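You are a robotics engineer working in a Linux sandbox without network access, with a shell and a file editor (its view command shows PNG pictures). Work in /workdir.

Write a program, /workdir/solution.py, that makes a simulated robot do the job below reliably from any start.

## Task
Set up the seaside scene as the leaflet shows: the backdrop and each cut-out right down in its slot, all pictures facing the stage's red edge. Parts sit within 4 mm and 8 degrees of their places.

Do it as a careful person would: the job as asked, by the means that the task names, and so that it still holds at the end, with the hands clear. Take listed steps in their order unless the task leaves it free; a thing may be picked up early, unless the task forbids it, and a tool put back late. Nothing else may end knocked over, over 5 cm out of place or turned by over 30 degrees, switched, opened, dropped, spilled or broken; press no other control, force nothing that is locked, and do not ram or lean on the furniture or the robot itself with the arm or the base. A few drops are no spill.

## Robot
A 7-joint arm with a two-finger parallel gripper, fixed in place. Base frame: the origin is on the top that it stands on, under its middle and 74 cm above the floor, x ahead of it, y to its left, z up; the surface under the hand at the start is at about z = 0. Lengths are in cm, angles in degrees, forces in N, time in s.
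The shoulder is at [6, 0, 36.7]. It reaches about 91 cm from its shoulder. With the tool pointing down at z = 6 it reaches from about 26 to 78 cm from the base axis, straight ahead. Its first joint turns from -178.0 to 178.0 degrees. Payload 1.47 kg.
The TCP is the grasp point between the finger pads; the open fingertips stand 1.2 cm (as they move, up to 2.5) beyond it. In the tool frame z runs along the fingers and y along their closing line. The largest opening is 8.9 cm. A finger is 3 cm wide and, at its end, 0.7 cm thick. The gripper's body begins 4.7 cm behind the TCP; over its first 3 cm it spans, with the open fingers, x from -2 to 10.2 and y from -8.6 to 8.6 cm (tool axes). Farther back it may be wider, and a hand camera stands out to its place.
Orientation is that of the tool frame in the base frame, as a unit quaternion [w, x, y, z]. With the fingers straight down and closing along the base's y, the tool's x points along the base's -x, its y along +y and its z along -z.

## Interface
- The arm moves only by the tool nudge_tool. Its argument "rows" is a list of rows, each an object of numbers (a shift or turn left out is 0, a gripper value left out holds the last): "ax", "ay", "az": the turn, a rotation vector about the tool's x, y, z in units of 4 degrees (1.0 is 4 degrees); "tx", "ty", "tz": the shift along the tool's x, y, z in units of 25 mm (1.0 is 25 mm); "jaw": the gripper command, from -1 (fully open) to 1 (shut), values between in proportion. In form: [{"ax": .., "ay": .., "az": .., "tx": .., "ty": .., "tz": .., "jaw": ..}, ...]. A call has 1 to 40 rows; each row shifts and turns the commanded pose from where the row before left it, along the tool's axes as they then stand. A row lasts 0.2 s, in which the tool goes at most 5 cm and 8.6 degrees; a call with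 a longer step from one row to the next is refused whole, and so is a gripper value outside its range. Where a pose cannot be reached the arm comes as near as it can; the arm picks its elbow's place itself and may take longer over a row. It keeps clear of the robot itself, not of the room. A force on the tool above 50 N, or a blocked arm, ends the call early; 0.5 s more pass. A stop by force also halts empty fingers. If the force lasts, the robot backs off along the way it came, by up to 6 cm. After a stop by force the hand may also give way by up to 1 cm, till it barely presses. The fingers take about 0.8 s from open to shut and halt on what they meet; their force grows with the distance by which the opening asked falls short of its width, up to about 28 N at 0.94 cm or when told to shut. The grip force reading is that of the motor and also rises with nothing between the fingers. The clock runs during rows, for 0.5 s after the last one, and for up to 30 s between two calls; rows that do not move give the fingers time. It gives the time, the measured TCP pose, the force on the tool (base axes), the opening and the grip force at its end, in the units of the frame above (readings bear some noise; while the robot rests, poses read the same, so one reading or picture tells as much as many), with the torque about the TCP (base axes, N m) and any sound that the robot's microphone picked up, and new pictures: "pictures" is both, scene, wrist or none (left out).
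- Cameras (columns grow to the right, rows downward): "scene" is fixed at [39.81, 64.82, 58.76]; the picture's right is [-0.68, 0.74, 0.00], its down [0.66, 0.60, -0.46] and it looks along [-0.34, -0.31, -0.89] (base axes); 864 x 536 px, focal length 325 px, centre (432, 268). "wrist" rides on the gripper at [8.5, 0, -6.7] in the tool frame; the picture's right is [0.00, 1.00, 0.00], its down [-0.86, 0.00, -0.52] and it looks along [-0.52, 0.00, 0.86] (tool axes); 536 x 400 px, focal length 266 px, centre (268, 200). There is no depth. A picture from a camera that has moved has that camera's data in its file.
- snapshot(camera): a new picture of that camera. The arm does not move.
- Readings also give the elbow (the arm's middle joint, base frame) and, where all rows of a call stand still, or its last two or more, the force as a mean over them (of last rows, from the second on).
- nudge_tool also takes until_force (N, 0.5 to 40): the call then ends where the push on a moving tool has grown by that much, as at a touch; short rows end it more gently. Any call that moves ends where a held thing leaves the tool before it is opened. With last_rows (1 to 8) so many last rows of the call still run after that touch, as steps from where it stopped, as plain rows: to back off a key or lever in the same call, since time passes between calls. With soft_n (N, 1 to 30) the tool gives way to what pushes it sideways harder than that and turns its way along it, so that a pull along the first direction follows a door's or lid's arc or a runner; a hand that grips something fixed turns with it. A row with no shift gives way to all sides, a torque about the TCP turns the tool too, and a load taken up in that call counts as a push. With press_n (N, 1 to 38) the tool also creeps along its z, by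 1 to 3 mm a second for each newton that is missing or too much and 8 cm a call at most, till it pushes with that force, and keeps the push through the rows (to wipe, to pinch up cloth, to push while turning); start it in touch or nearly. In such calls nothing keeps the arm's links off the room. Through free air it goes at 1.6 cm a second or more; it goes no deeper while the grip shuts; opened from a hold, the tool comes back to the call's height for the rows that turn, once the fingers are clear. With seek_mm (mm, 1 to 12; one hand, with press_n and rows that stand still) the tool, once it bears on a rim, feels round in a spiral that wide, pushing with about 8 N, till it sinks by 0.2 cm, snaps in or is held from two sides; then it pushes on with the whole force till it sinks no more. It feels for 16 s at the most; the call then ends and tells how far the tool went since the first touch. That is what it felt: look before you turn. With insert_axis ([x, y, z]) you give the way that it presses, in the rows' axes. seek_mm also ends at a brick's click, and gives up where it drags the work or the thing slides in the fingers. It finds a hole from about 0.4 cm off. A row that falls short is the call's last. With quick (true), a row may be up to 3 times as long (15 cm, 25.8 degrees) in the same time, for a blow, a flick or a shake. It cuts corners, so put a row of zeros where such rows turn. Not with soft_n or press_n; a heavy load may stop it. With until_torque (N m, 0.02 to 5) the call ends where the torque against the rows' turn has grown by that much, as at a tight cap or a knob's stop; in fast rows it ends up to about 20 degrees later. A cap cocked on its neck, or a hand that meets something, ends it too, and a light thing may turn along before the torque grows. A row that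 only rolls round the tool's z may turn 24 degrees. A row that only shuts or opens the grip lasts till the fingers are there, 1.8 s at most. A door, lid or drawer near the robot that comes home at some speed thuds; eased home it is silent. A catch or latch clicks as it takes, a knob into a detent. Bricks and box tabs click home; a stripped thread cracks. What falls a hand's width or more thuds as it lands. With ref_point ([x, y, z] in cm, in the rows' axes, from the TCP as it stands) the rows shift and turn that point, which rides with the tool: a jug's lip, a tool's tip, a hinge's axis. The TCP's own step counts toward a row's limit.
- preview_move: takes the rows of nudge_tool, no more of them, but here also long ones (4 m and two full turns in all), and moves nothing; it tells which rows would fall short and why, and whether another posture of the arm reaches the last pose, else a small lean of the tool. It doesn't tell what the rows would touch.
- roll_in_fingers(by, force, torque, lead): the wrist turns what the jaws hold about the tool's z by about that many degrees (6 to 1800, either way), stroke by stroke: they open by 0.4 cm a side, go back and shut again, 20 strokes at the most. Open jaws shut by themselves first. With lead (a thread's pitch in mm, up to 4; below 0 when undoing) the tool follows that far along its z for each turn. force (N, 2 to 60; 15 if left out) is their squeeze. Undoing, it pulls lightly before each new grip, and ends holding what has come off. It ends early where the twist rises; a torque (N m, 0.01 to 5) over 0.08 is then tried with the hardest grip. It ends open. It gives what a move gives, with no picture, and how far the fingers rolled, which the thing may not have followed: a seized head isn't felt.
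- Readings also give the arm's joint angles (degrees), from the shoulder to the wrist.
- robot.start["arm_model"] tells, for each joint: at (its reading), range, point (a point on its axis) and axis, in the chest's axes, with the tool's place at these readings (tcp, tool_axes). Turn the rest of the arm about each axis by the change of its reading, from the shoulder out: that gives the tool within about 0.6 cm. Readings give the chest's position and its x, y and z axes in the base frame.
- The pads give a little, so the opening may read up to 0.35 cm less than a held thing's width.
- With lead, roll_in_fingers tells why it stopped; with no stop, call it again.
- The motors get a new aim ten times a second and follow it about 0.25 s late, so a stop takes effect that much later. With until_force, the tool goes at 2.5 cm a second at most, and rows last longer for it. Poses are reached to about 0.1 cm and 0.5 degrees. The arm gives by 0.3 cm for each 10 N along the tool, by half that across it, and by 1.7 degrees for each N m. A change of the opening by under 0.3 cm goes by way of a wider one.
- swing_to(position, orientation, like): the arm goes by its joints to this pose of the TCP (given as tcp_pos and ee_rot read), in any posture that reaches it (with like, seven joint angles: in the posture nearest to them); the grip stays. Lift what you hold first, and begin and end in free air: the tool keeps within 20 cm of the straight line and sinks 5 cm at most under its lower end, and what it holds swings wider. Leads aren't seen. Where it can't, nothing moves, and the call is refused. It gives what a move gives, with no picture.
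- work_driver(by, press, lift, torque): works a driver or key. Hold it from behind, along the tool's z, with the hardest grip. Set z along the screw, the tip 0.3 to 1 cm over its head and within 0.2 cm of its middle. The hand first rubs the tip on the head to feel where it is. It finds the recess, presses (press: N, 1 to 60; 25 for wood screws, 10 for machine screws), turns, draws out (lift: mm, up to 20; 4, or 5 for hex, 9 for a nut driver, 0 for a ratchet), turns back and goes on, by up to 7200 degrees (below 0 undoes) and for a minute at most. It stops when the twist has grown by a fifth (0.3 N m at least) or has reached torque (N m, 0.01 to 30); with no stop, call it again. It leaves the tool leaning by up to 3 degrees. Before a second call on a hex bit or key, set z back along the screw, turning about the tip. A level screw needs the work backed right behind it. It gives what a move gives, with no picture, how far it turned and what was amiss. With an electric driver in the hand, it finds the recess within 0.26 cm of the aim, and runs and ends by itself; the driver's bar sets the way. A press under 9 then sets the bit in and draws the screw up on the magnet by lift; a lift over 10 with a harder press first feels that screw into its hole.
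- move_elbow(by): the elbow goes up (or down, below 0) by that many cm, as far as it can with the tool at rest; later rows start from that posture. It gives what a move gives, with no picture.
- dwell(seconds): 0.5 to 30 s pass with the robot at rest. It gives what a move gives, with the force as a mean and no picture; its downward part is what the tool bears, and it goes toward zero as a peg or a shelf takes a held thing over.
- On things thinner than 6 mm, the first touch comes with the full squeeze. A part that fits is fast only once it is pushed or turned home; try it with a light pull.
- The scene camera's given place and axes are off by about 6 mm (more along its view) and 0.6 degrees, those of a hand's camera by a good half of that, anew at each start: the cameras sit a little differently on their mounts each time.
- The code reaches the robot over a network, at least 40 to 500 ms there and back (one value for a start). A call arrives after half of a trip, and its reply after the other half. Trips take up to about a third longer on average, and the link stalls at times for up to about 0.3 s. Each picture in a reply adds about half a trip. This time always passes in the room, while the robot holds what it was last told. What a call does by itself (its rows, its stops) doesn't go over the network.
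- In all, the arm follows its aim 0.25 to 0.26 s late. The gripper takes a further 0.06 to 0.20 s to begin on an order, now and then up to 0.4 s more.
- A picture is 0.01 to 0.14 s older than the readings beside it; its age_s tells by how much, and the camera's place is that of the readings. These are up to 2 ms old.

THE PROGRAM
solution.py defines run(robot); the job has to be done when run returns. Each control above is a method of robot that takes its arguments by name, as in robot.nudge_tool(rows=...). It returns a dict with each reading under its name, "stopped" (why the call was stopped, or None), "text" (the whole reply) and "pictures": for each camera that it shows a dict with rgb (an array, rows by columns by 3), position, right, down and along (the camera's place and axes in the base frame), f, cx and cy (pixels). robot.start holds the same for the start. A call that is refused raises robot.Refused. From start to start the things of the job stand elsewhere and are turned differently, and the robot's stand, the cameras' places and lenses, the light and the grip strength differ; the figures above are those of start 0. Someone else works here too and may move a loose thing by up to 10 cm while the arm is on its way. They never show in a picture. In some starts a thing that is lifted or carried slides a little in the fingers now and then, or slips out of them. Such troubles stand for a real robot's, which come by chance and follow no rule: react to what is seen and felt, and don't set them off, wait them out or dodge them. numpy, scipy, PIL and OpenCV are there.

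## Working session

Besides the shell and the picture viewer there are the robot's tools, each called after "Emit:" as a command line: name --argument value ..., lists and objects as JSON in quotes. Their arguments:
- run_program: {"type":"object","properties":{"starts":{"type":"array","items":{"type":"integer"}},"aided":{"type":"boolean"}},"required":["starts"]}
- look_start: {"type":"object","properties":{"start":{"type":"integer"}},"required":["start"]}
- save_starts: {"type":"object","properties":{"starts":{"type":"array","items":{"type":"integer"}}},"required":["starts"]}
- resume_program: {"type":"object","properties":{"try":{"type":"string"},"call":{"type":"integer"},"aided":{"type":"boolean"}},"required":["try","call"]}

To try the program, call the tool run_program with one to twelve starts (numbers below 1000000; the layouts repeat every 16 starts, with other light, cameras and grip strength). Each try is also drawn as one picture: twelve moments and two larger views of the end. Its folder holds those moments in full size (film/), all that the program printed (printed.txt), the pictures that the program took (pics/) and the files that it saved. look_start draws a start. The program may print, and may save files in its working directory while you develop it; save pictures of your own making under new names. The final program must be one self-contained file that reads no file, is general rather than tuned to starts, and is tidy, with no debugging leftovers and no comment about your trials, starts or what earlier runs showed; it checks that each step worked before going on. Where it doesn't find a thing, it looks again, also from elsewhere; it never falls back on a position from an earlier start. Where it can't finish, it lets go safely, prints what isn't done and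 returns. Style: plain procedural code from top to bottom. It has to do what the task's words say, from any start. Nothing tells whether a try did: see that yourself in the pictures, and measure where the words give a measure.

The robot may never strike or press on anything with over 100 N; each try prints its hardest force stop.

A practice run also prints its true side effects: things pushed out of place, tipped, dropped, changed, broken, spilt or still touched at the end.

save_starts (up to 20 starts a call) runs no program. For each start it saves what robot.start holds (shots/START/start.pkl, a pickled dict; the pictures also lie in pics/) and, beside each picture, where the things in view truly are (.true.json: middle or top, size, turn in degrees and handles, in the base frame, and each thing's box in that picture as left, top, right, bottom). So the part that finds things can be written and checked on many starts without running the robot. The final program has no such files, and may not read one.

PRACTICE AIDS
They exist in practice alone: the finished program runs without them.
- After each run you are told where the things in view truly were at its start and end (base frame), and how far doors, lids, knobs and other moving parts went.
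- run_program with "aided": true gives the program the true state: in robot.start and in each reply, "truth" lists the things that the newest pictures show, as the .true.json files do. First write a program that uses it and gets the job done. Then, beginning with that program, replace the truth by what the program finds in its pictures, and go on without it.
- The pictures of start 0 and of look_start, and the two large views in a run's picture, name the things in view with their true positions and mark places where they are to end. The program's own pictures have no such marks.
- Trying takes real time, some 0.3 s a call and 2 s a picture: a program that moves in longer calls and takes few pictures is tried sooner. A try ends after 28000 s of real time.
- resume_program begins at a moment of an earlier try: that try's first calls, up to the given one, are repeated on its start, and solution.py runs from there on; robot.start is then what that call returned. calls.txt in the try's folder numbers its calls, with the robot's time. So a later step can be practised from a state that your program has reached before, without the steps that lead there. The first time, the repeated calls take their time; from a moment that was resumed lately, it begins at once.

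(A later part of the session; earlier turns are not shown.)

View /workdir/pics/all_wrist.png

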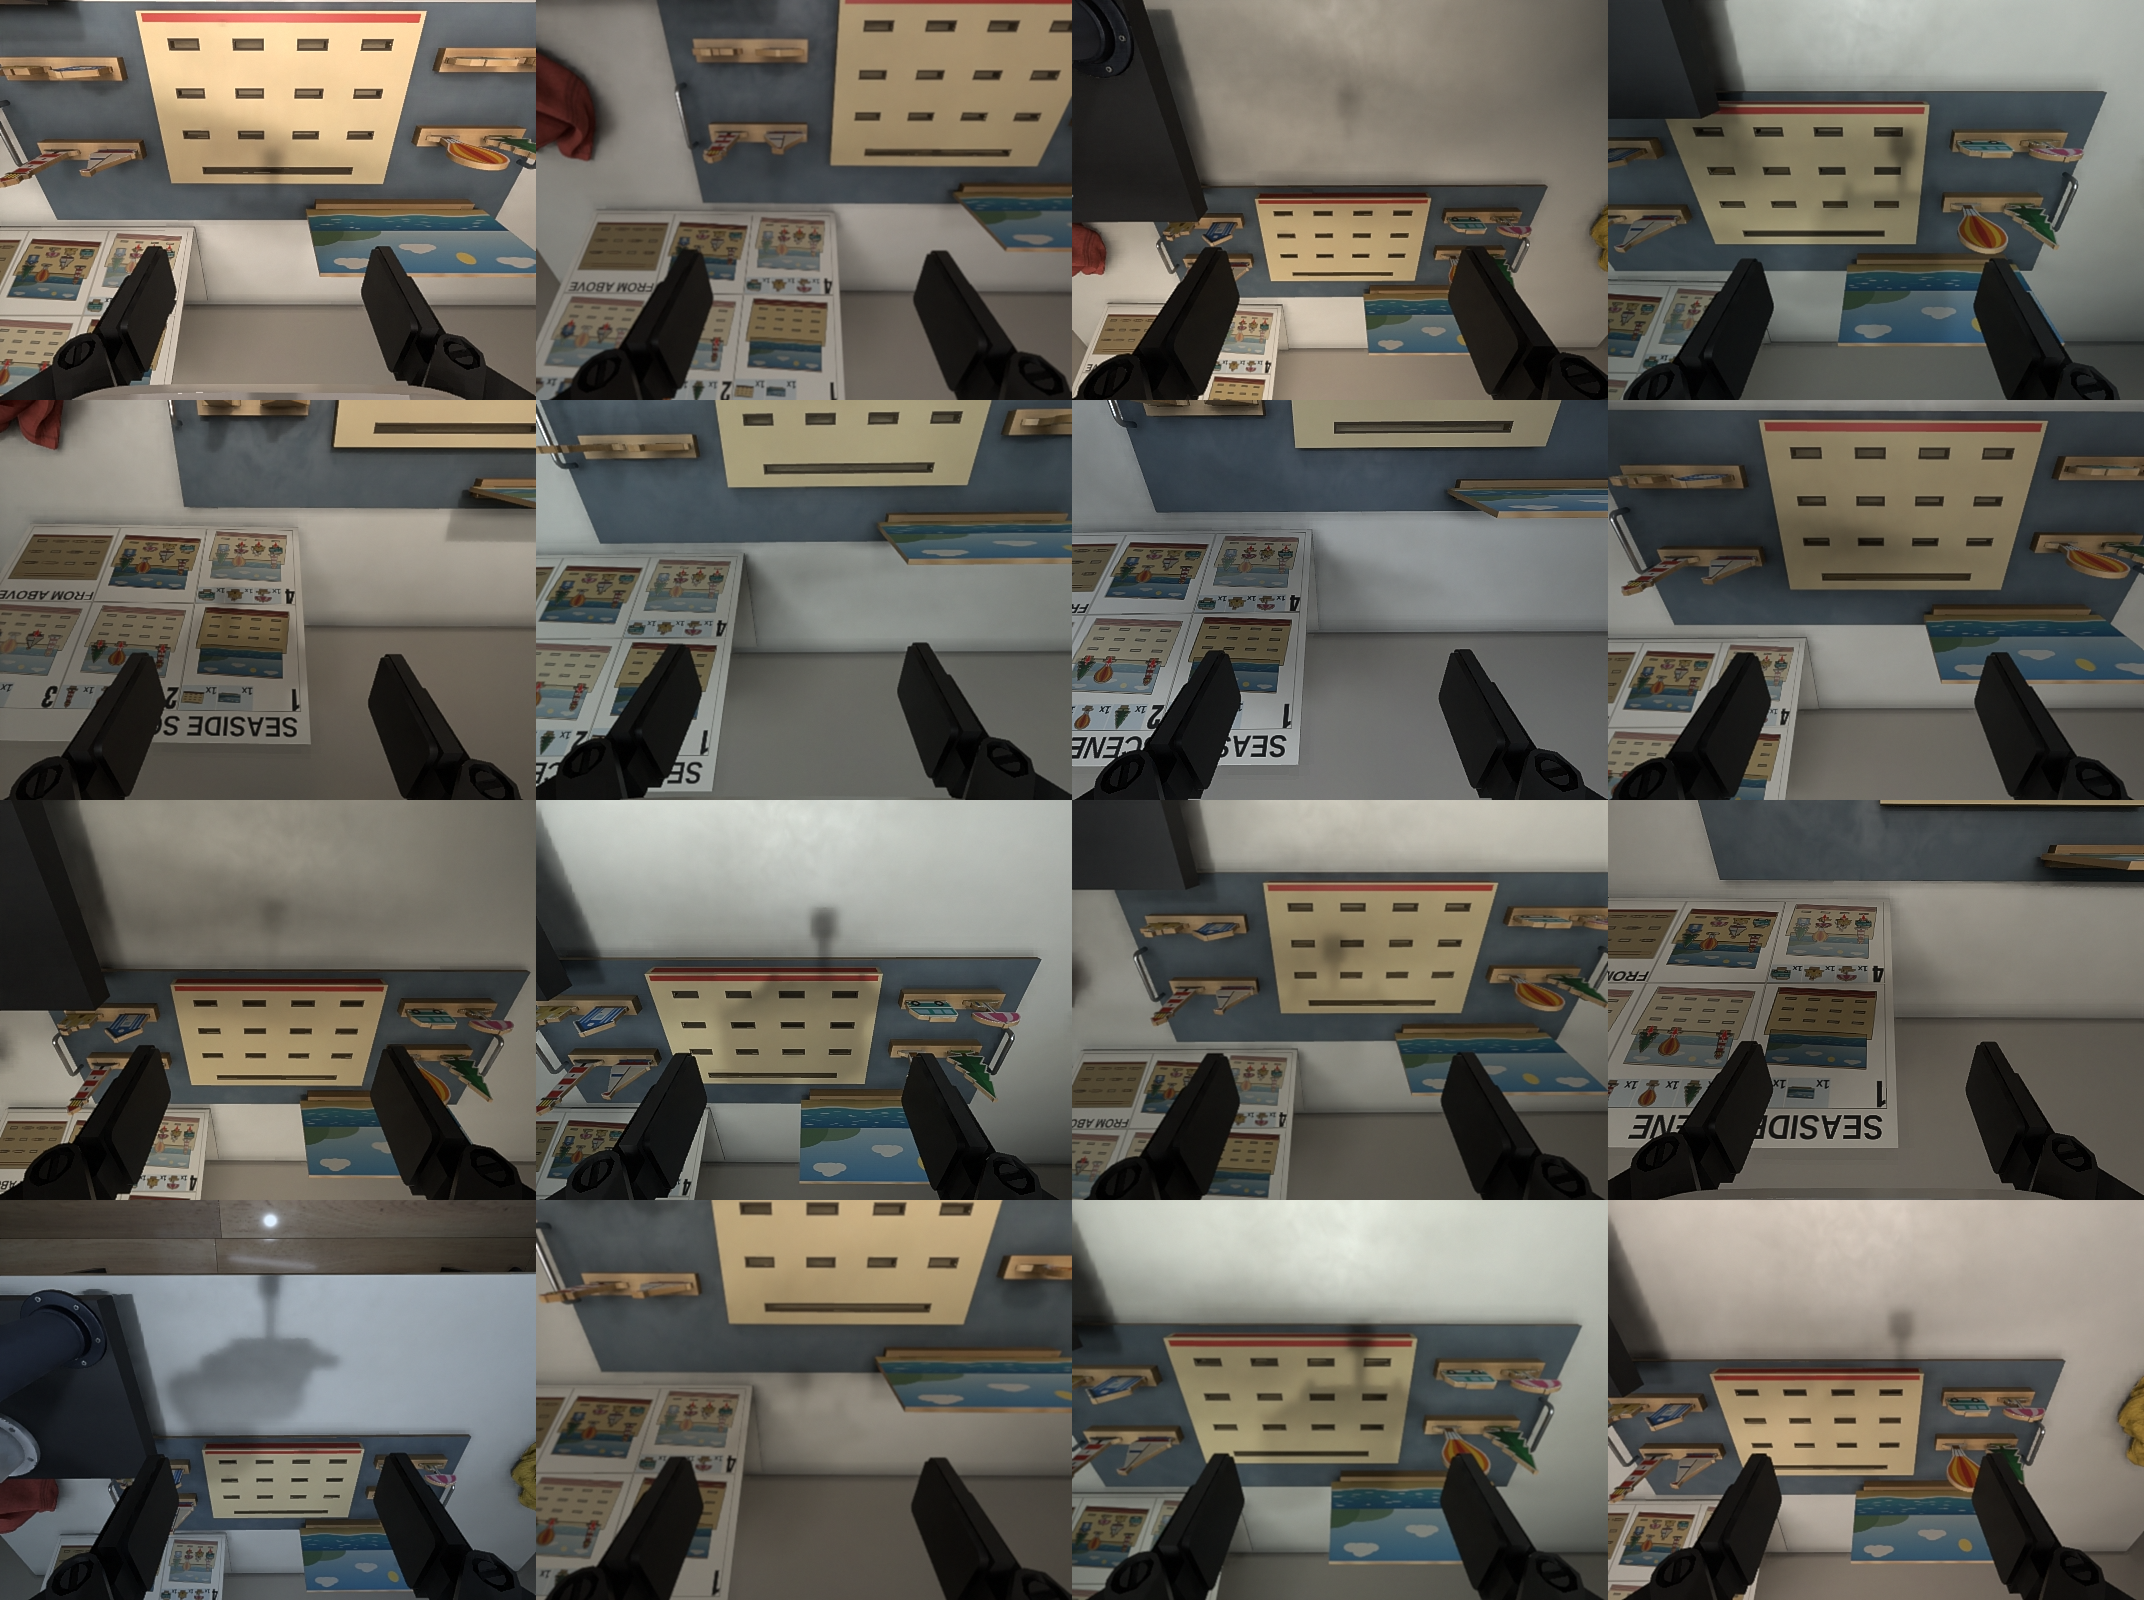

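View /workdir/pics/all_scene.png

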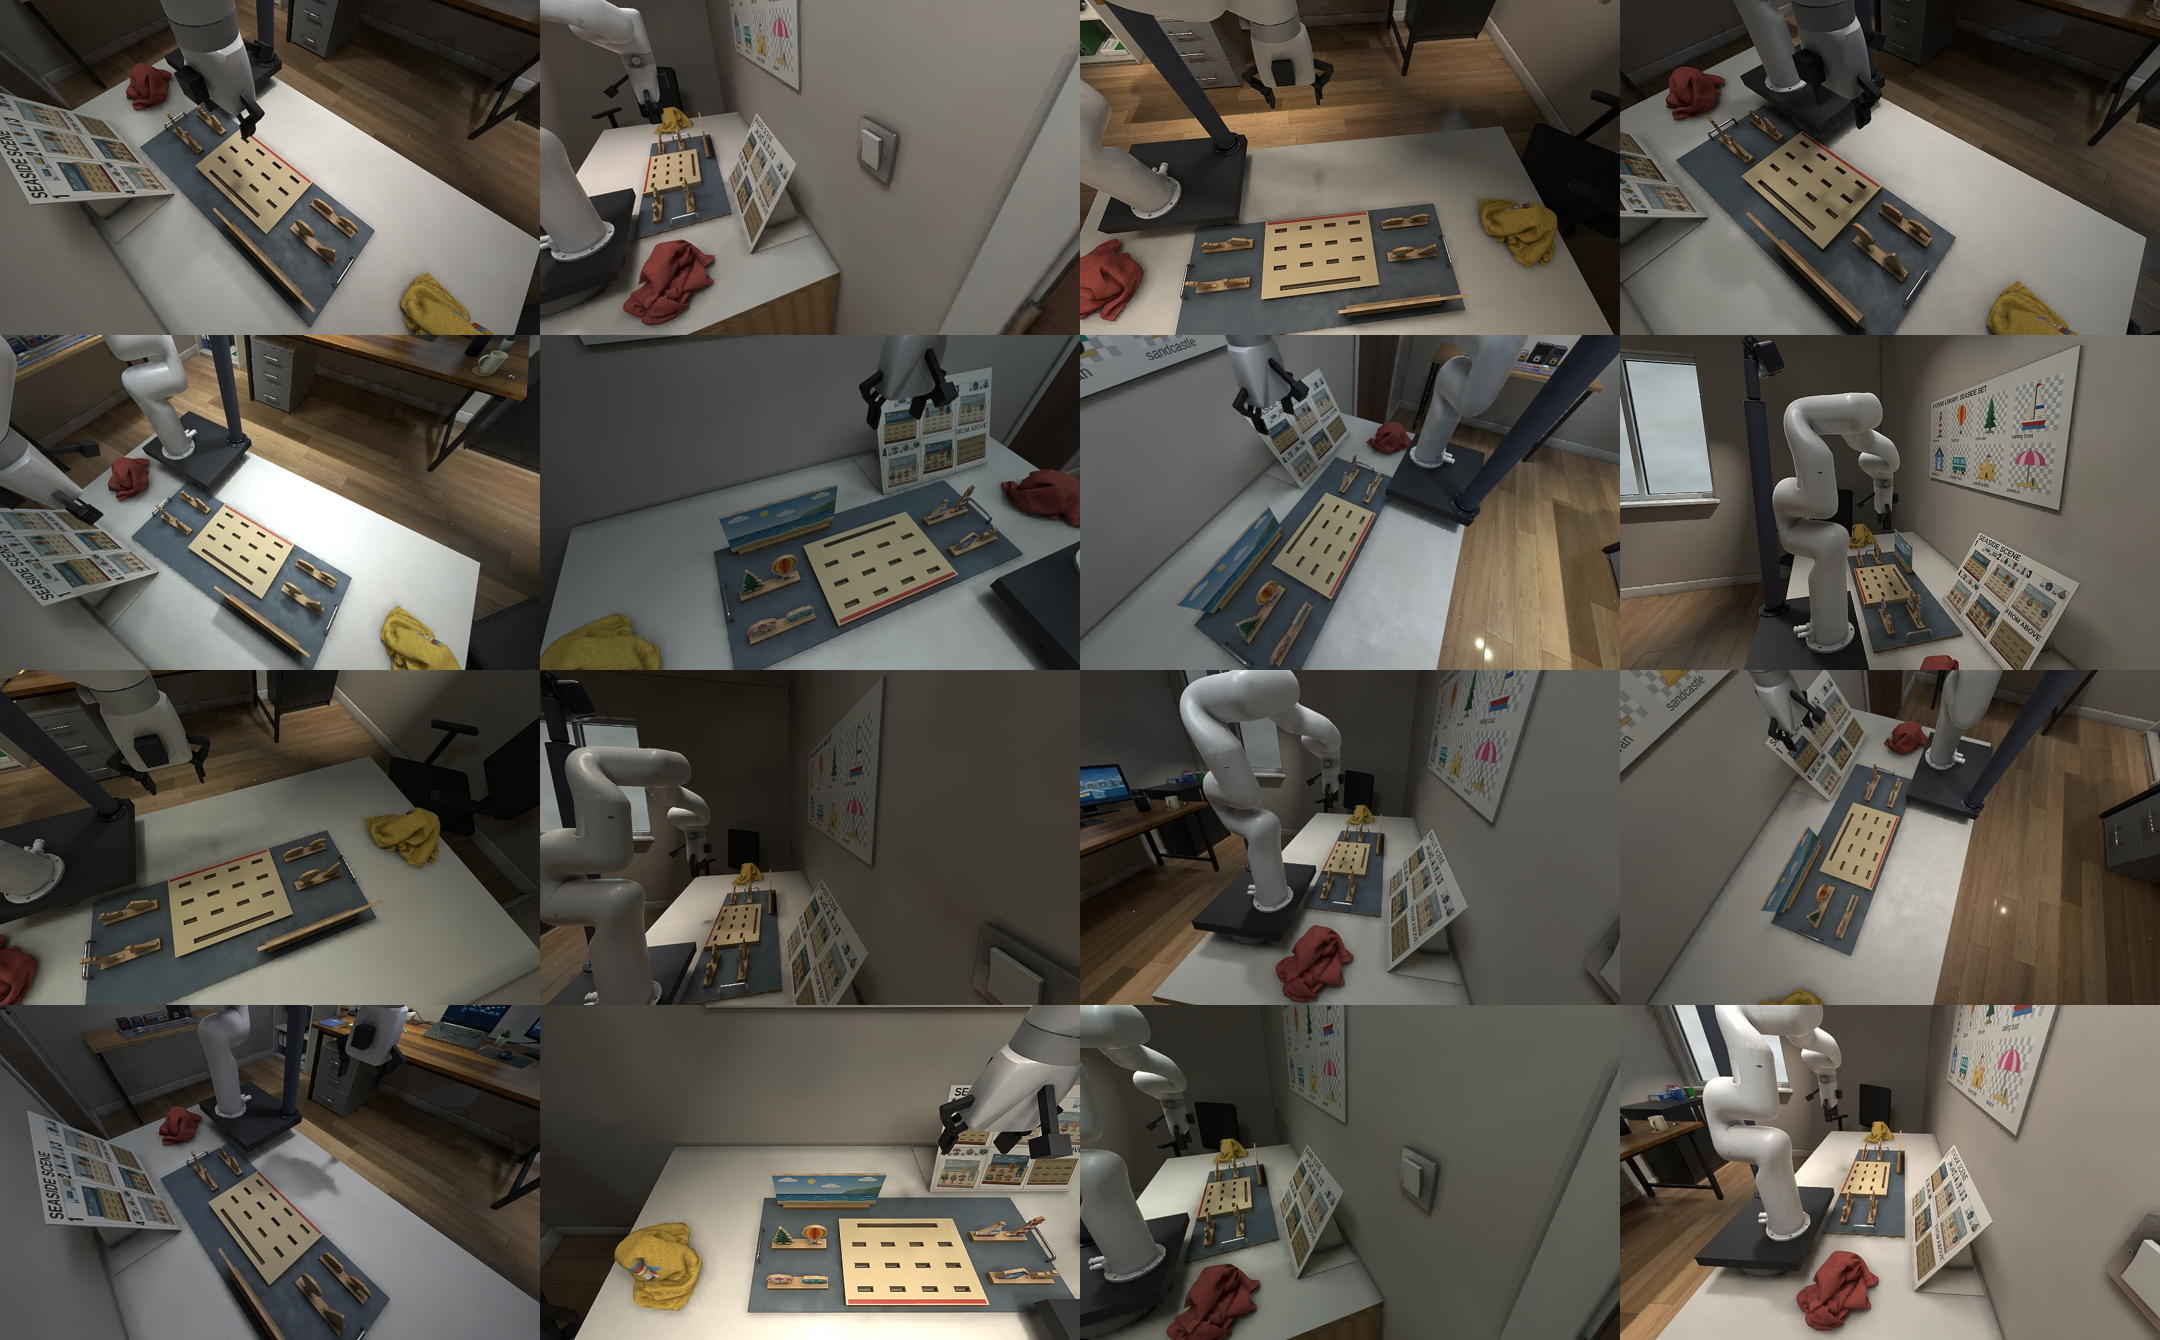

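```bash
mkdir -p /workdir/dev; cd /workdir; cat > dev/common.py <<'EOF'
import numpy as np, cv2, pickle, json
from scipy.spatial.transform import Rotation as Rot
S = {}
def note(r):
    S['r'] = r
    S['p'] = np.array(r['tcp_pos'], float)
    w, x, y, z = r['ee_rot']
    S['R'] = Rot.from_quat([x, y, z, w]).as_matrix()
    return r
def down(yaw, pitch=0, roll=0):
    R0 = np.diag([-1., 1., -1.])
    return Rot.from_euler('z', yaw, degrees=True).as_matrix() @ R0 @ Rot.from_euler('y', pitch, degrees=True).as_matrix() @ Rot.from_euler('x', roll, degrees=True).as_matrix()
def rows_to(p0, R0, p1, R1, step=4.0, turn=7.5, jaw=None):
    rv = Rot.from_matrix(R0.T @ R1).as_rotvec()
    n = max(1, int(np.ceil(max(np.linalg.norm(p1 - p0) / step, np.degrees(np.linalg.norm(rv)) / turn))))
    rows = []
    R = R0
    for i in range(n):
        t = R.T @ (p1 - p0) / n / 2.5
        a = np.degrees(rv) / n / 4
        row = dict(tx=float(t[0]), ty=float(t[1]), tz=float(t[2]), ax=float(a[0]), ay=float(a[1]), az=float(a[2]))
        if jaw is not None: row['jaw'] = jaw
        rows.append(row)
        R = R @ Rot.from_rotvec(rv / n).as_matrix()
    return rows
def go(robot, p, R, step=4.0, jaw=None, **kw):
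    p = np.array(p, float)
    rows = rows_to(S['cp'], S['cR'], p, R, step, jaw=jaw)
    r = note(robot.nudge_tool(rows=rows, **kw))
    S['cp'], S['cR'] = p, R
    print('go', np.round(p, 2), '->', r['tcp_pos'], 'rot err', np.round(np.degrees(Rot.from_matrix(R.T @ S['R']).as_rotvec()), 2), 'F', r['contact_force'], 'gap', r['finger_gap'], r['stopped'], r.get('joint angles'), 't', r['clock'])
    return r
def begin(robot):
    note(robot.start); S['cp'], S['cR'] = S['p'], S['R']
EOF
cat dev/common.py > solution.py; cat >> solution.py <<'EOF'
def run(robot):
    begin(robot)
    print([k for k in robot.start], dir(robot))
    go(robot, [S['p'][0], S['p'][1], 34], down(0))
    r = go(robot, [36, 8, 34], down(0, -20), pictures='wrist')
    print(r['text']); print({k: v for k, v in r.items() if k not in ('pictures', 'text')})
    go(robot, [42, 8, 30], down(0, -20), pictures='wrist')
    go(robot, [46, 0, 22], down(0, -20), pictures='wrist')
    go(robot, [46, 8, 22], down(0, -20), pictures='wrist')
    go(robot, [46, 18, 22], down(0, -20), pictures='wrist')
    go(robot, [36, 18, 30], down(0, 0))
    go(robot, [28, 43, 24], down(0, 0), pictures='wrist')
    go(robot, [20, 43, 24], down(0, 0), pictures='wrist')
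    go(robot, [20, 66, 20], down(0, 0), pictures='wrist')
    go(robot, [14, 68, 15], down(0, -20), pictures='wrist')
    go(robot, [20, 60, 25], down(0, 0))
    go(robot, [24, 43, 25], down(90, 0), pictures='both')
    go(robot, [24, 43, 25], down(0, 0))
    go(robot, [24, 43, 25], down(-90, 0), pictures='both')
    go(robot, [24, 43, 25], down(-90, 0), jaw=1, pictures='both')
    go(robot, [24, 43, 25], down(-90, 0), jaw=0.5, pictures='both')
EOF
```

```text
(no output)
```

Emit:
run_program --starts '[0]' --aided true

```text
start 0: the program ran to its end; ended at 34 s after 17 calls; force stops 0; side effects: none; picture: runs/003_start0/film.png
truly, at the start (base frame, cm): seaside backdrop middle [39.0, 61.0, 8.5], turned -90.0 degrees; lighthouse cut-out middle [29.5, 14.0, 6.8], turned -90.0 degrees; balloon cut-out middle [27.5, 64.5, 6.7], turned -90.0 degrees; pine tree cut-out middle [27.5, 72.0, 6.4], turned -90.0 degrees; sailing boat cut-out middle [29.5, 21.6, 5.5], turned -90.0 degrees; beach hut cut-out middle [19.5, 21.5, 5.0], turned -90.0 degrees; camper van cut-out middle [18.5, 64.5, 4.1], turned -90.0 degrees; sandcastle cut-out middle [19.5, 14.0, 4.2], turned -90.0 degrees; parasol cut-out middle [18.5, 72.0, 4.7], turned -90.0 degrees; slotted stage middle [24.0, 43.0, 2.2], turned -90.0 degrees; cut-out board middle [27.5, 43.0, 2.1], turned -90.0 degrees
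truly, at the end (base frame, cm): seaside backdrop middle [39.0, 61.0, 8.5], turned -90.0 degrees; lighthouse cut-out middle [29.5, 14.0, 6.8], turned -90.0 degrees; balloon cut-out middle [27.5, 64.5, 6.7], turned -90.0 degrees; pine tree cut-out middle [27.5, 72.0, 6.4], turned -90.0 degrees; sailing boat cut-out middle [29.5, 21.6, 5.5], turned -90.0 degrees; beach hut cut-out middle [19.5, 21.5, 5.0], turned -90.0 degrees; camper van cut-out middle [18.5, 64.5, 4.1], turned -90.0 degrees; sandcastle cut-out middle [19.5, 14.0, 4.2], turned -90.0 degrees; parasol cut-out middle [18.5, 72.0, 4.7], turned -90.0 degrees; slotted stage middle [24.0, 43.0, 2.2], turned -90.0 degrees; cut-out board middle [27.5, 43.0, 2.1], turned -90.0 degrees
, 26.5]}, {'name': 'red t-shirt', 'centre': [24.4, -13.9, 3.4], 'corners': [[13.4, -16.0, 0.1], [22.2, -23.4, 0.2], [34.5, -9.4, 0.8], [24.8, -5.1, 2.4]], 'top_z': 11.3}]}
go [42.  8. 30.] -> [42.11, 7.91, 29.92] rot err [ 0.09  0.3  -0.13] F [-0.7, 0.0, -0.4] gap 8.88 None [37.5, -33.2, -23.7, 155.6, -28.9, 39.2, -144.9] t 4.6
go [46.  0. 22.] -> [46.08, 0.0, 22.05] rot err [-0.15  0.19 -0.21] F [-0.4, -0.7, 0.1] gap 8.88 None [37.0, -15.8, -41.9, 156.6, -29.3, 17.4, -159.1] t 6.0
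go [46.  8. 22.] -> [45.98, 8.02, 21.94] rot err [ 0.21  0.08 -0.15] F [-0.8, 0.1, 0.4] gap 8.88 None [39.6, -12.2, -30.8, 154.9, -30.7, 18.1, -144.0] t 7.2
go [46. 18. 22.] -> [45.95, 18.1, 21.92] rot err [ 0.07  0.08 -0.25] F [-0.3, 0.8, -0.3] gap 8.88 None [45.6, -4.8, -20.7, 147.8, -28.8, 20.8, -129.9] t 8.5
go [36. 18. 30.] -> [35.91, 17.88, 30.06] rot err [-0.23 -0.34 -0.11] F [-0.5, -0.4, 0.5] gap 8.88 None [51.6, -23.6, -19.2, 143.3, -8.9, 59.0, -141.7] t 10.0
go [28. 43. 24.] -> [28.05, 42.94, 23.99] rot err [-0.11 -0.11 -0.11] F [0.1, 0.7, -0.9] gap 8.88 None [64.7, 8.4, -1.9, 122.0, 0.3, 49.5, -117.5] t 12.8
go [20. 43. 24.] -> [20.1, 42.82, 24.04] rot err [-0.11 -0.11 -0.11] F [0.4, -0.2, -0.1] gap 8.88 None [68.9, 2.9, 2.9, 128.8, -0.3, 48.1, -108.1] t 14.9
go [20. 66. 20.] -> [20.16, 65.94, 19.93] rot err [ 0.   -0.11 -0.11] F [0.9, 0.0, 0.2] gap 8.88 None [76.8, 48.9, 1.9, 66.1, -1.8, 65.1, -101.3] t 16.9
go [14. 68. 15.] -> [14.16, 67.96, 14.99] rot err [-0.13  0.19 -0.09] F [-0.2, 0.2, -0.9] gap 8.88 None [94.4, 55.0, -9.1, 66.0, -14.3, 59.6, -83.7] t 18.6
go [20. 60. 25.] -> [19.95, 59.92, 24.76] rot err [ 0.   -0.11 -0.34] F [-0.8, 0.5, -0.3] gap 8.88 None [76.8, 32.2, 0.2, 85.9, -0.2, 61.9, -103.3] t 20.1
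go [24. 43. 25.] -> [24.15, 42.96, 25.01] rot err [0.   0.   0.16] F [-0.2, -0.2, -0.5] gap 8.88 None [-10.3, 32.3, 85.0, 122.4, -37.7, 60.5, -175.2] t 23.4
go [24. 43. 25.] -> [24.03, 42.96, 24.98] rot err [ 0.11  0.   -0.34] F [-0.1, -0.4, 0.0] gap 8.88 None [-2.9, 15.4, 73.1, 124.1, -18.5, 52.9, -99.3] t 27.4
go [24. 43. 25.] -> [23.98, 42.99, 24.93] rot err [0.32 0.   0.16] F [-0.4, 0.0, -0.4] gap 8.88 None [11.1, 8.8, 57.4, 124.6, -9.1, 51.1, -15.7] t 30.6
go [24. 43. 25.] -> [23.99, 42.99, 24.93] rot err [0.32 0.   0.08] F [-0.3, -0.7, -0.4] gap 0.0 None [11.1, 8.8, 57.5, 124.6, -9.1, 51.1, -15.8] t 32.6
go [24. 43. 25.] -> [24.0, 42.94, 24.94] rot err [0.32 0.   0.08] F [-0.1, -0.7, 0.1] gap 2.2 None [11.1, 8.8, 57.5, 124.6, -9.2, 51.1, -15.8] t 34.0
```

```bash
cd /workdir; ls -R runs/003_start0; head -c 7000 runs/003_start0/printed.txt; cat runs/003_start0/calls.txt | cut -c1-200
```

```text
runs/003_start0:
calls.txt
film
film.png
pics
printed.txt
solution.py

runs/003_start0/film:
00_0s.png
01_6s.png
02_6s.png
03_13s.png
04_19s.png
05_23s.png
06_23s.png
07_31s.png
08_33s.png
09_34s.png
10_34s.png
11_34s.png

runs/003_start0/pics:
000_scene.json
000_scene.png
000_wrist.json
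000_wrist.png
002_wrist.json
002_wrist.png
003_wrist.json
003_wrist.png
004_wrist.json
004_wrist.png
006_wrist.json
006_wrist.png
007_wrist.json
007_wrist.png
009_wrist.json
009_wrist.png
011_wrist.json
011_wrist.png
012_wrist.json
012_wrist.png
013_wrist.json
013_wrist.png
016_scene.json
016_scene.png
016_wrist.json
016_wrist.png
018_scene.json
018_scene.png
018_wrist.json
018_wrist.png
019_scene.json
019_scene.png
019_wrist.json
019_wrist.png
020_scene.json
020_scene.png
020_wrist.json
020_wrist.png
['stopped', 'text', 'clock', 'tcp_pos', 'ee_rot', 'contact_force', 'wrist_torque', 'finger_gap', 'grasp_force', 'joint angles', 'elbow', 'chest position', 'chest axes', 'truth', 'pictures', 'arm_model'] ['Refused', '__class__', '__delattr__', '__dict__', '__dir__', '__doc__', '__eq__', '__firstlineno__', '__format__', '__ge__', '__getattr__', '__getattribute__', '__getstate__', '__gt__', '__hash__', '__init__', '__init_subclass__', '__le__', '__lt__', '__module__', '__ne__', '__new__', '__reduce__', '__reduce_ex__', '__repr__', '__setattr__', '__sizeof__', '__static_attributes__', '__str__', '__subclasshook__', '__weakref__', '_answer', '_n', 'start']
go [25.61 41.72 34.  ] -> [25.56, 41.76, 34.0] rot err [ 0.    0.   -0.11] F [-0.4, -0.2, 0.1] gap 8.88 None [58.5, -2.1, 6.3, 117.2, 0.3, 64.9, -115.4] t 1.1
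go [36.  8. 34.] -> [36.01, 7.94, 33.89] rot err [-0.27  0.08 -0.19] F [-0.3, 0.2, -0.4] gap 8.88 None [37.0, -51.5, -16.5, 159.6, -25.7, 54.5, -143.6] t 3.5
clock: 3.5
tcp_pos: [36.01, 7.94, 33.89]
ee_rot: [0.173, -0.002, 0.985, 0.002]
contact_force: [-0.3, 0.2, -0.4]
wrist_torque: [0.01, 0.01, 0.02]
finger_gap: 8.88
grasp_force: 0.1
joint angles: [37.0, -51.5, -16.5, 159.6, -25.7, 54.5, -143.6]
elbow: [-8.85, -12.98, 58.98]
joints allow a turn about the tool's z of: [230.0, -60.0]
chest position: [0.01, 0.01, 36.68]
chest axes: [[1.0, 0.0, 0.0], [0.0, 1.0, 0.0], [0.0, 0.0, 1.0]]
{'stopped': None, 'clock': 3.5, 'tcp_pos': [36.01, 7.94, 33.89], 'ee_rot': [0.173, -0.002, 0.985, 0.002], 'contact_force': [-0.3, 0.2, -0.4], 'wrist_torque': [0.01, 0.01, 0.02], 'finger_gap': 8.88, 'grasp_force': 0.1, 'joint angles': [37.0, -51.5, -16.5, 159.6, -25.7, 54.5, -143.6], 'elbow': [-8.85, -12.98, 58.98], "joints allow a turn about the tool's z of": [230.0, -60.0], 'chest position': [0.01, 0.01, 36.68], 'chest axes': [[1.0, 0.0, 0.0], [0.0, 1.0, 0.0], [0.0, 0.0, 1.0]], 'truth': [{'name': 'seaside backdrop', 'centre': [39.0, 61.0, 8.5], 'size': [27.0, 0.6, 14.4], 'yaw': -90.0, 'tilt': 0, 'foot_top_z': [1.3, 15.7]}, {'name': 'lighthouse cut-out', 'centre': [29.5, 14.0, 6.8], 'size': [4.7, 0.6, 11.1], 'yaw': -90.0, 'tilt': 0, 'foot_top_z': [1.3, 12.4]}, {'name': 'balloon cut-out', 'centre': [27.5, 64.5, 6.7], 'size': [5.5, 0.6, 10.9], 'yaw': -90.0, 'tilt': 0, 'foot_top_z': [1.3, 12.2]}, {'name': 'pine tree cut-out', 'centre': [27.5, 72.0, 6.4], 'size': [5.5, 0.6, 10.3], 'yaw': -90.0, 'tilt': 0, 'foot_top_z': [1.3, 11.6]}, {'name': 'sailing boat cut-out', 'centre': [29.5, 21.6, 5.5], 'size': [5.8, 0.6, 8.5], 'yaw': -90.0, 'tilt': 0, 'foot_top_z': [1.3, 9.8]}, {'name': 'beach hut cut-out',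 'centre': [19.5, 21.5, 5.0], 'size': [5.3, 0.6, 7.4], 'yaw': -90.0, 'tilt': 0, 'foot_top_z': [1.3, 8.7]}, {'name': 'camper van cut-out', 'centre': [18.5, 64.5, 4.1], 'size': [5.7, 0.6, 5.6], 'yaw': -90.0, 'tilt': 0, 'foot_top_z': [1.3, 6.9]}, {'name': 'sandcastle cut-out', 'centre': [19.5, 14.0, 4.2], 'size': [5.5, 0.6, 5.9], 'yaw': -90.0, 'tilt': 0, 'foot_top_z': [1.3, 7.2]}, {'name': 'parasol cut-out', 'centre': [18.5, 72.0, 4.7], 'size': [5.7, 0.6, 6.9], 'yaw': -90.0, 'tilt': 0, 'foot_top_z': [1.3, 8.2]}, {'name': 'seaside scene leaflet', 'centre': [53.5, 8.2, 13.3], 'size': [42.0, 19.3, 26.5], 'yaw': -90.0, 'tilt': 0, 'foot_top_z': [0.0, 26.5]}, {'name': 'red t-shirt', 'centre': [24.4, -13.9, 3.4], 'corners': [[13.4, -16.0, 0.1], [22.2, -23.4, 0.2], [34.5, -9.4, 0.8], [24.8, -5.1, 2.4]], 'top_z': 11.3}]}
go [42.  8. 30.] -> [42.11, 7.91, 29.92] rot err [ 0.09  0.3  -0.13] F [-0.7, 0.0, -0.4] gap 8.88 None [37.5, -33.2, -23.7, 155.6, -28.9, 39.2, -144.9] t 4.6
go [46.  0. 22.] -> [46.08, 0.0, 22.05] rot err [-0.15  0.19 -0.21] F [-0.4, -0.7, 0.1] gap 8.88 None [37.0, -15.8, -41.9, 156.6, -29.3, 17.4, -159.1] t 6.0
go [46.  8. 22.] -> [45.98, 8.02, 21.94] rot err [ 0.21  0.08 -0.15] F [-0.8, 0.1, 0.4] gap 8.88 None [39.6, -12.2, -30.8, 154.9, -30.7, 18.1, -144.0] t 7.2
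go [46. 18. 22.] -> [45.95, 18.1, 21.92] rot err [ 0.07  0.08 -0.25] F [-0.3, 0.8, -0.3] gap 8.88 None [45.6, -4.8, -20.7, 147.8, -28.8, 20.8, -129.9] t 8.5
go [36. 18. 30.] -> [35.91, 17.88, 30.06] rot err [-0.23 -0.34 -0.11] F [-0.5, -0.4, 0.5] gap 8.88 None [51.6, -23.6, -19.2, 143.3, -8.9, 59.0, -141.7] t 10.0
go [28. 43. 24.] -> [28.05, 42.94, 23.99] rot err [-0.11 -0.11 -0.11] F [0.1, 0.7, -0.9] gap 8.88 None [64.7, 8.4, -1.9, 122.0, 0.3, 49.5, -117.5] t 12.8
go [20. 43. 24.] -> [20.1, 42.82, 24.04] rot err [-0.11 -0.11 -0.11] F [0.4, -0.2, -0.1] gap 8.88 None [68.9, 2.9, 2.9, 128.8, -0.3, 48.1, -108.1] t 14.9
go [20. 66. 20.] -> [20.16, 65.94, 19.93] rot err [ 0.   -0.11 -0.11] F [0.9, 0.0, 0.2] gap 8.88 None [76.8, 48.9, 1.9, 66.1, -1.8, 65.1, -101.3] t 16.9
go [14. 68. 15.] -> [14.16, 67.96, 14.99] rot err [-0.13  0.19 -0.09] F [-0.2, 0.2, -0.9] gap 8.88 None [94.4, 55.0, -9.1, 66.0, -14.3, 59.6, -83.7] t 18.6
go [20. 60. 25.] -> [19.95, 59.92, 24.76] rot err [ 0.   -0.11 -0.34] F [-0.8, 0.5, -0.3] gap 8.88 None [76.8, 32.2, 0.2, 85.9, -0.2, 61.9, -103.3] t 20.1
go [24. 43. 25.] -> [24.15, 42.96, 25.01] rot err [0.   0.   0.16] F [-0.2, -0.2, -0.5] gap 8.88 None [-10.3, 32.3, 85.0, 122.4, -37.7, 60.5, -175.2] t 23.4
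go [24. 43. 25.] -> [24.03, 42.96, 24.98] rot err [ 0.11  0.   -0.34] F [-0.1, -0.4, 0.0] gap 8.88 None [-2.9, 15.4, 73.1, 124.1, -18.5, 52.9, -99.3] t 27.4
go [24. 43. 25.] -> [23.98, 42.99, 24.93] rot err [0.32 0.   0.16] F [-0.4, 0.0, -0.4] gap 8.88 None [11.1, 8.8, 57.4, 124.6, -9.1, 51.1, -15.7] t 30.6
go [24. 43. 25.] -> [23.99, 42.99, 24.93] rot err [0.32 0.   0.08] F [-0.3, -0.7, -0.4] gap 0.0 None [11.1, 8.8, 57.5, 124.6, -9.1, 51.1, -15.8] t 32.6
go [24. 43. 25.] -> [24.0, 42.94, 24.94] rot err [0.32 0.   0.08] F [-0.1, -0.7, 0.1] gap 2.2 None [11.1, 8.8, 57.5, 124.6, -9.2, 51.1, -15.8] t 34.0
1 1.1 s nudge_tool
2 3.5 s nudge_tool
3 4.6 s nudge_tool
4 6.0 s nudge_tool
5 7.2 s nudge_tool
6 8.5 s nudge_tool
7 10.0 s nudge_tool
8 12.8 s nudge_tool
9 14.9 s nudge_tool
10 16.9 s nudge_tool
11 18.6 s nudge_tool
12 20.1 s nudge_tool
13 23.4 s nudge_tool
14 27.4 s nudge_tool
15 30.6 s nudge_tool
16 32.6 s nudge_tool
17 34.0 s nudge_tool
```

View /workdir/runs/003_start0/film.png

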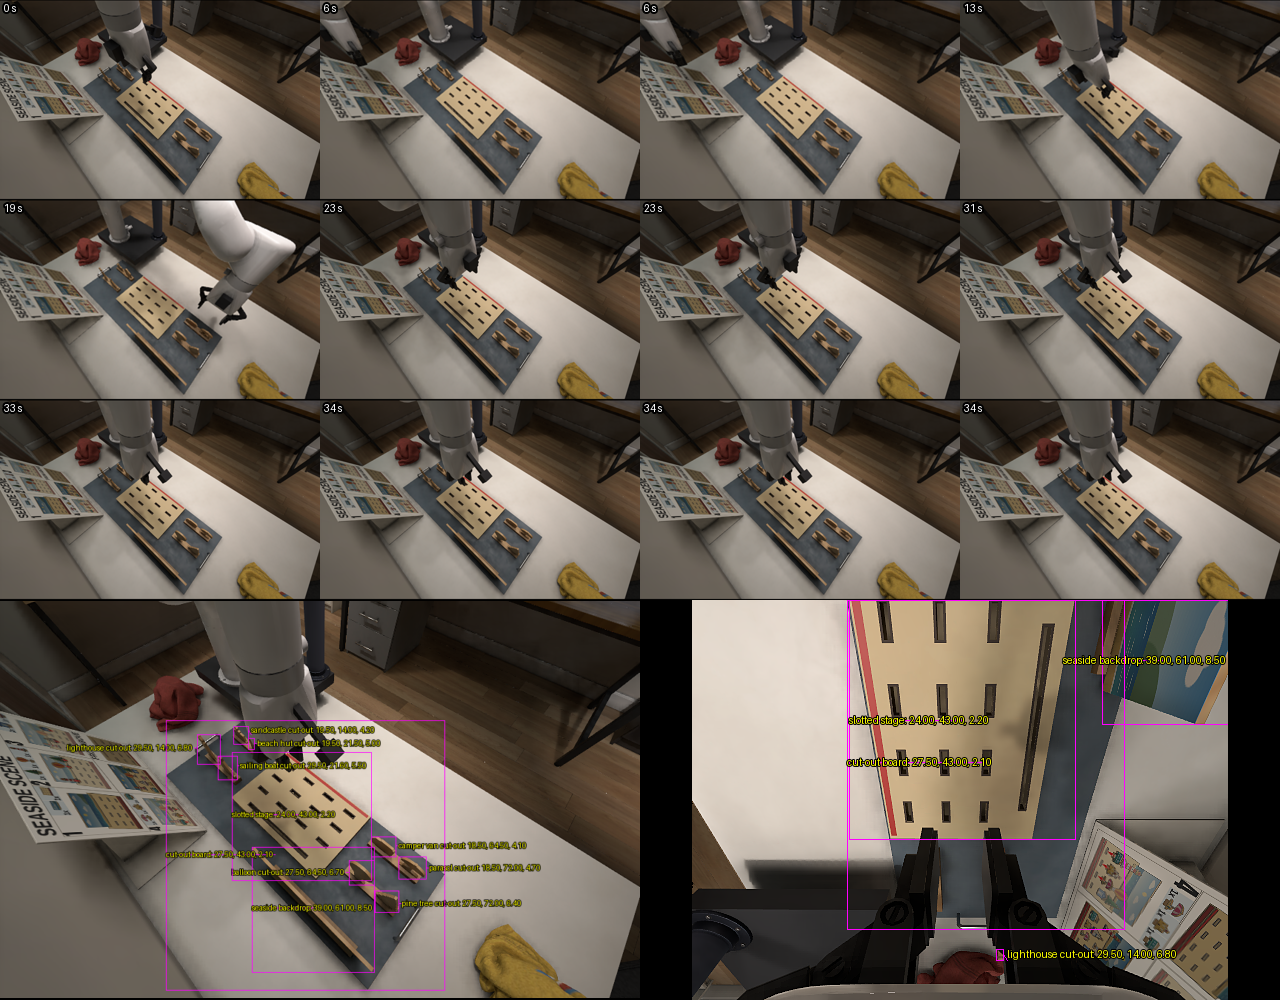

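```bash
cd /workdir; cat > dev/mont.py <<'EOF'
import sys
from PIL import Image
# usage: mont.py out cols scale rot files...
out, cols, sc, rot = sys.argv[1], int(sys.argv[2]), float(sys.argv[3]), int(sys.argv[4])
ims=[Image.open(f).convert('RGB').rotate(rot, expand=True) for f in sys.argv[5:]]
ims=[i.resize((int(i.width*sc),int(i.height*sc)),Image.BICUBIC) for i in ims]
w=max(i.width for i in ims); h=max(i.height for i in ims)
W=Image.new('RGB',(w*cols,h*((len(ims)+cols-1)//cols)))
for k,i in enumerate(ims): W.paste(i,(w*(k%cols),h*(k//cols)))
W.save(out)
EOF
P=runs/003_start0/pics; python3 dev/mont.py pics/a.png 2 1.8 180 $P/003_wrist.png $P/004_wrist.png $P/006_wrist.png $P/007_wrist.png;  python3 dev/mont.py pics/b.png 2 1.8 180 $P/009_wrist.png $P/011_wrist.png $P/012_wrist.png $P/013_wrist.png
```

```text
(no output)
```

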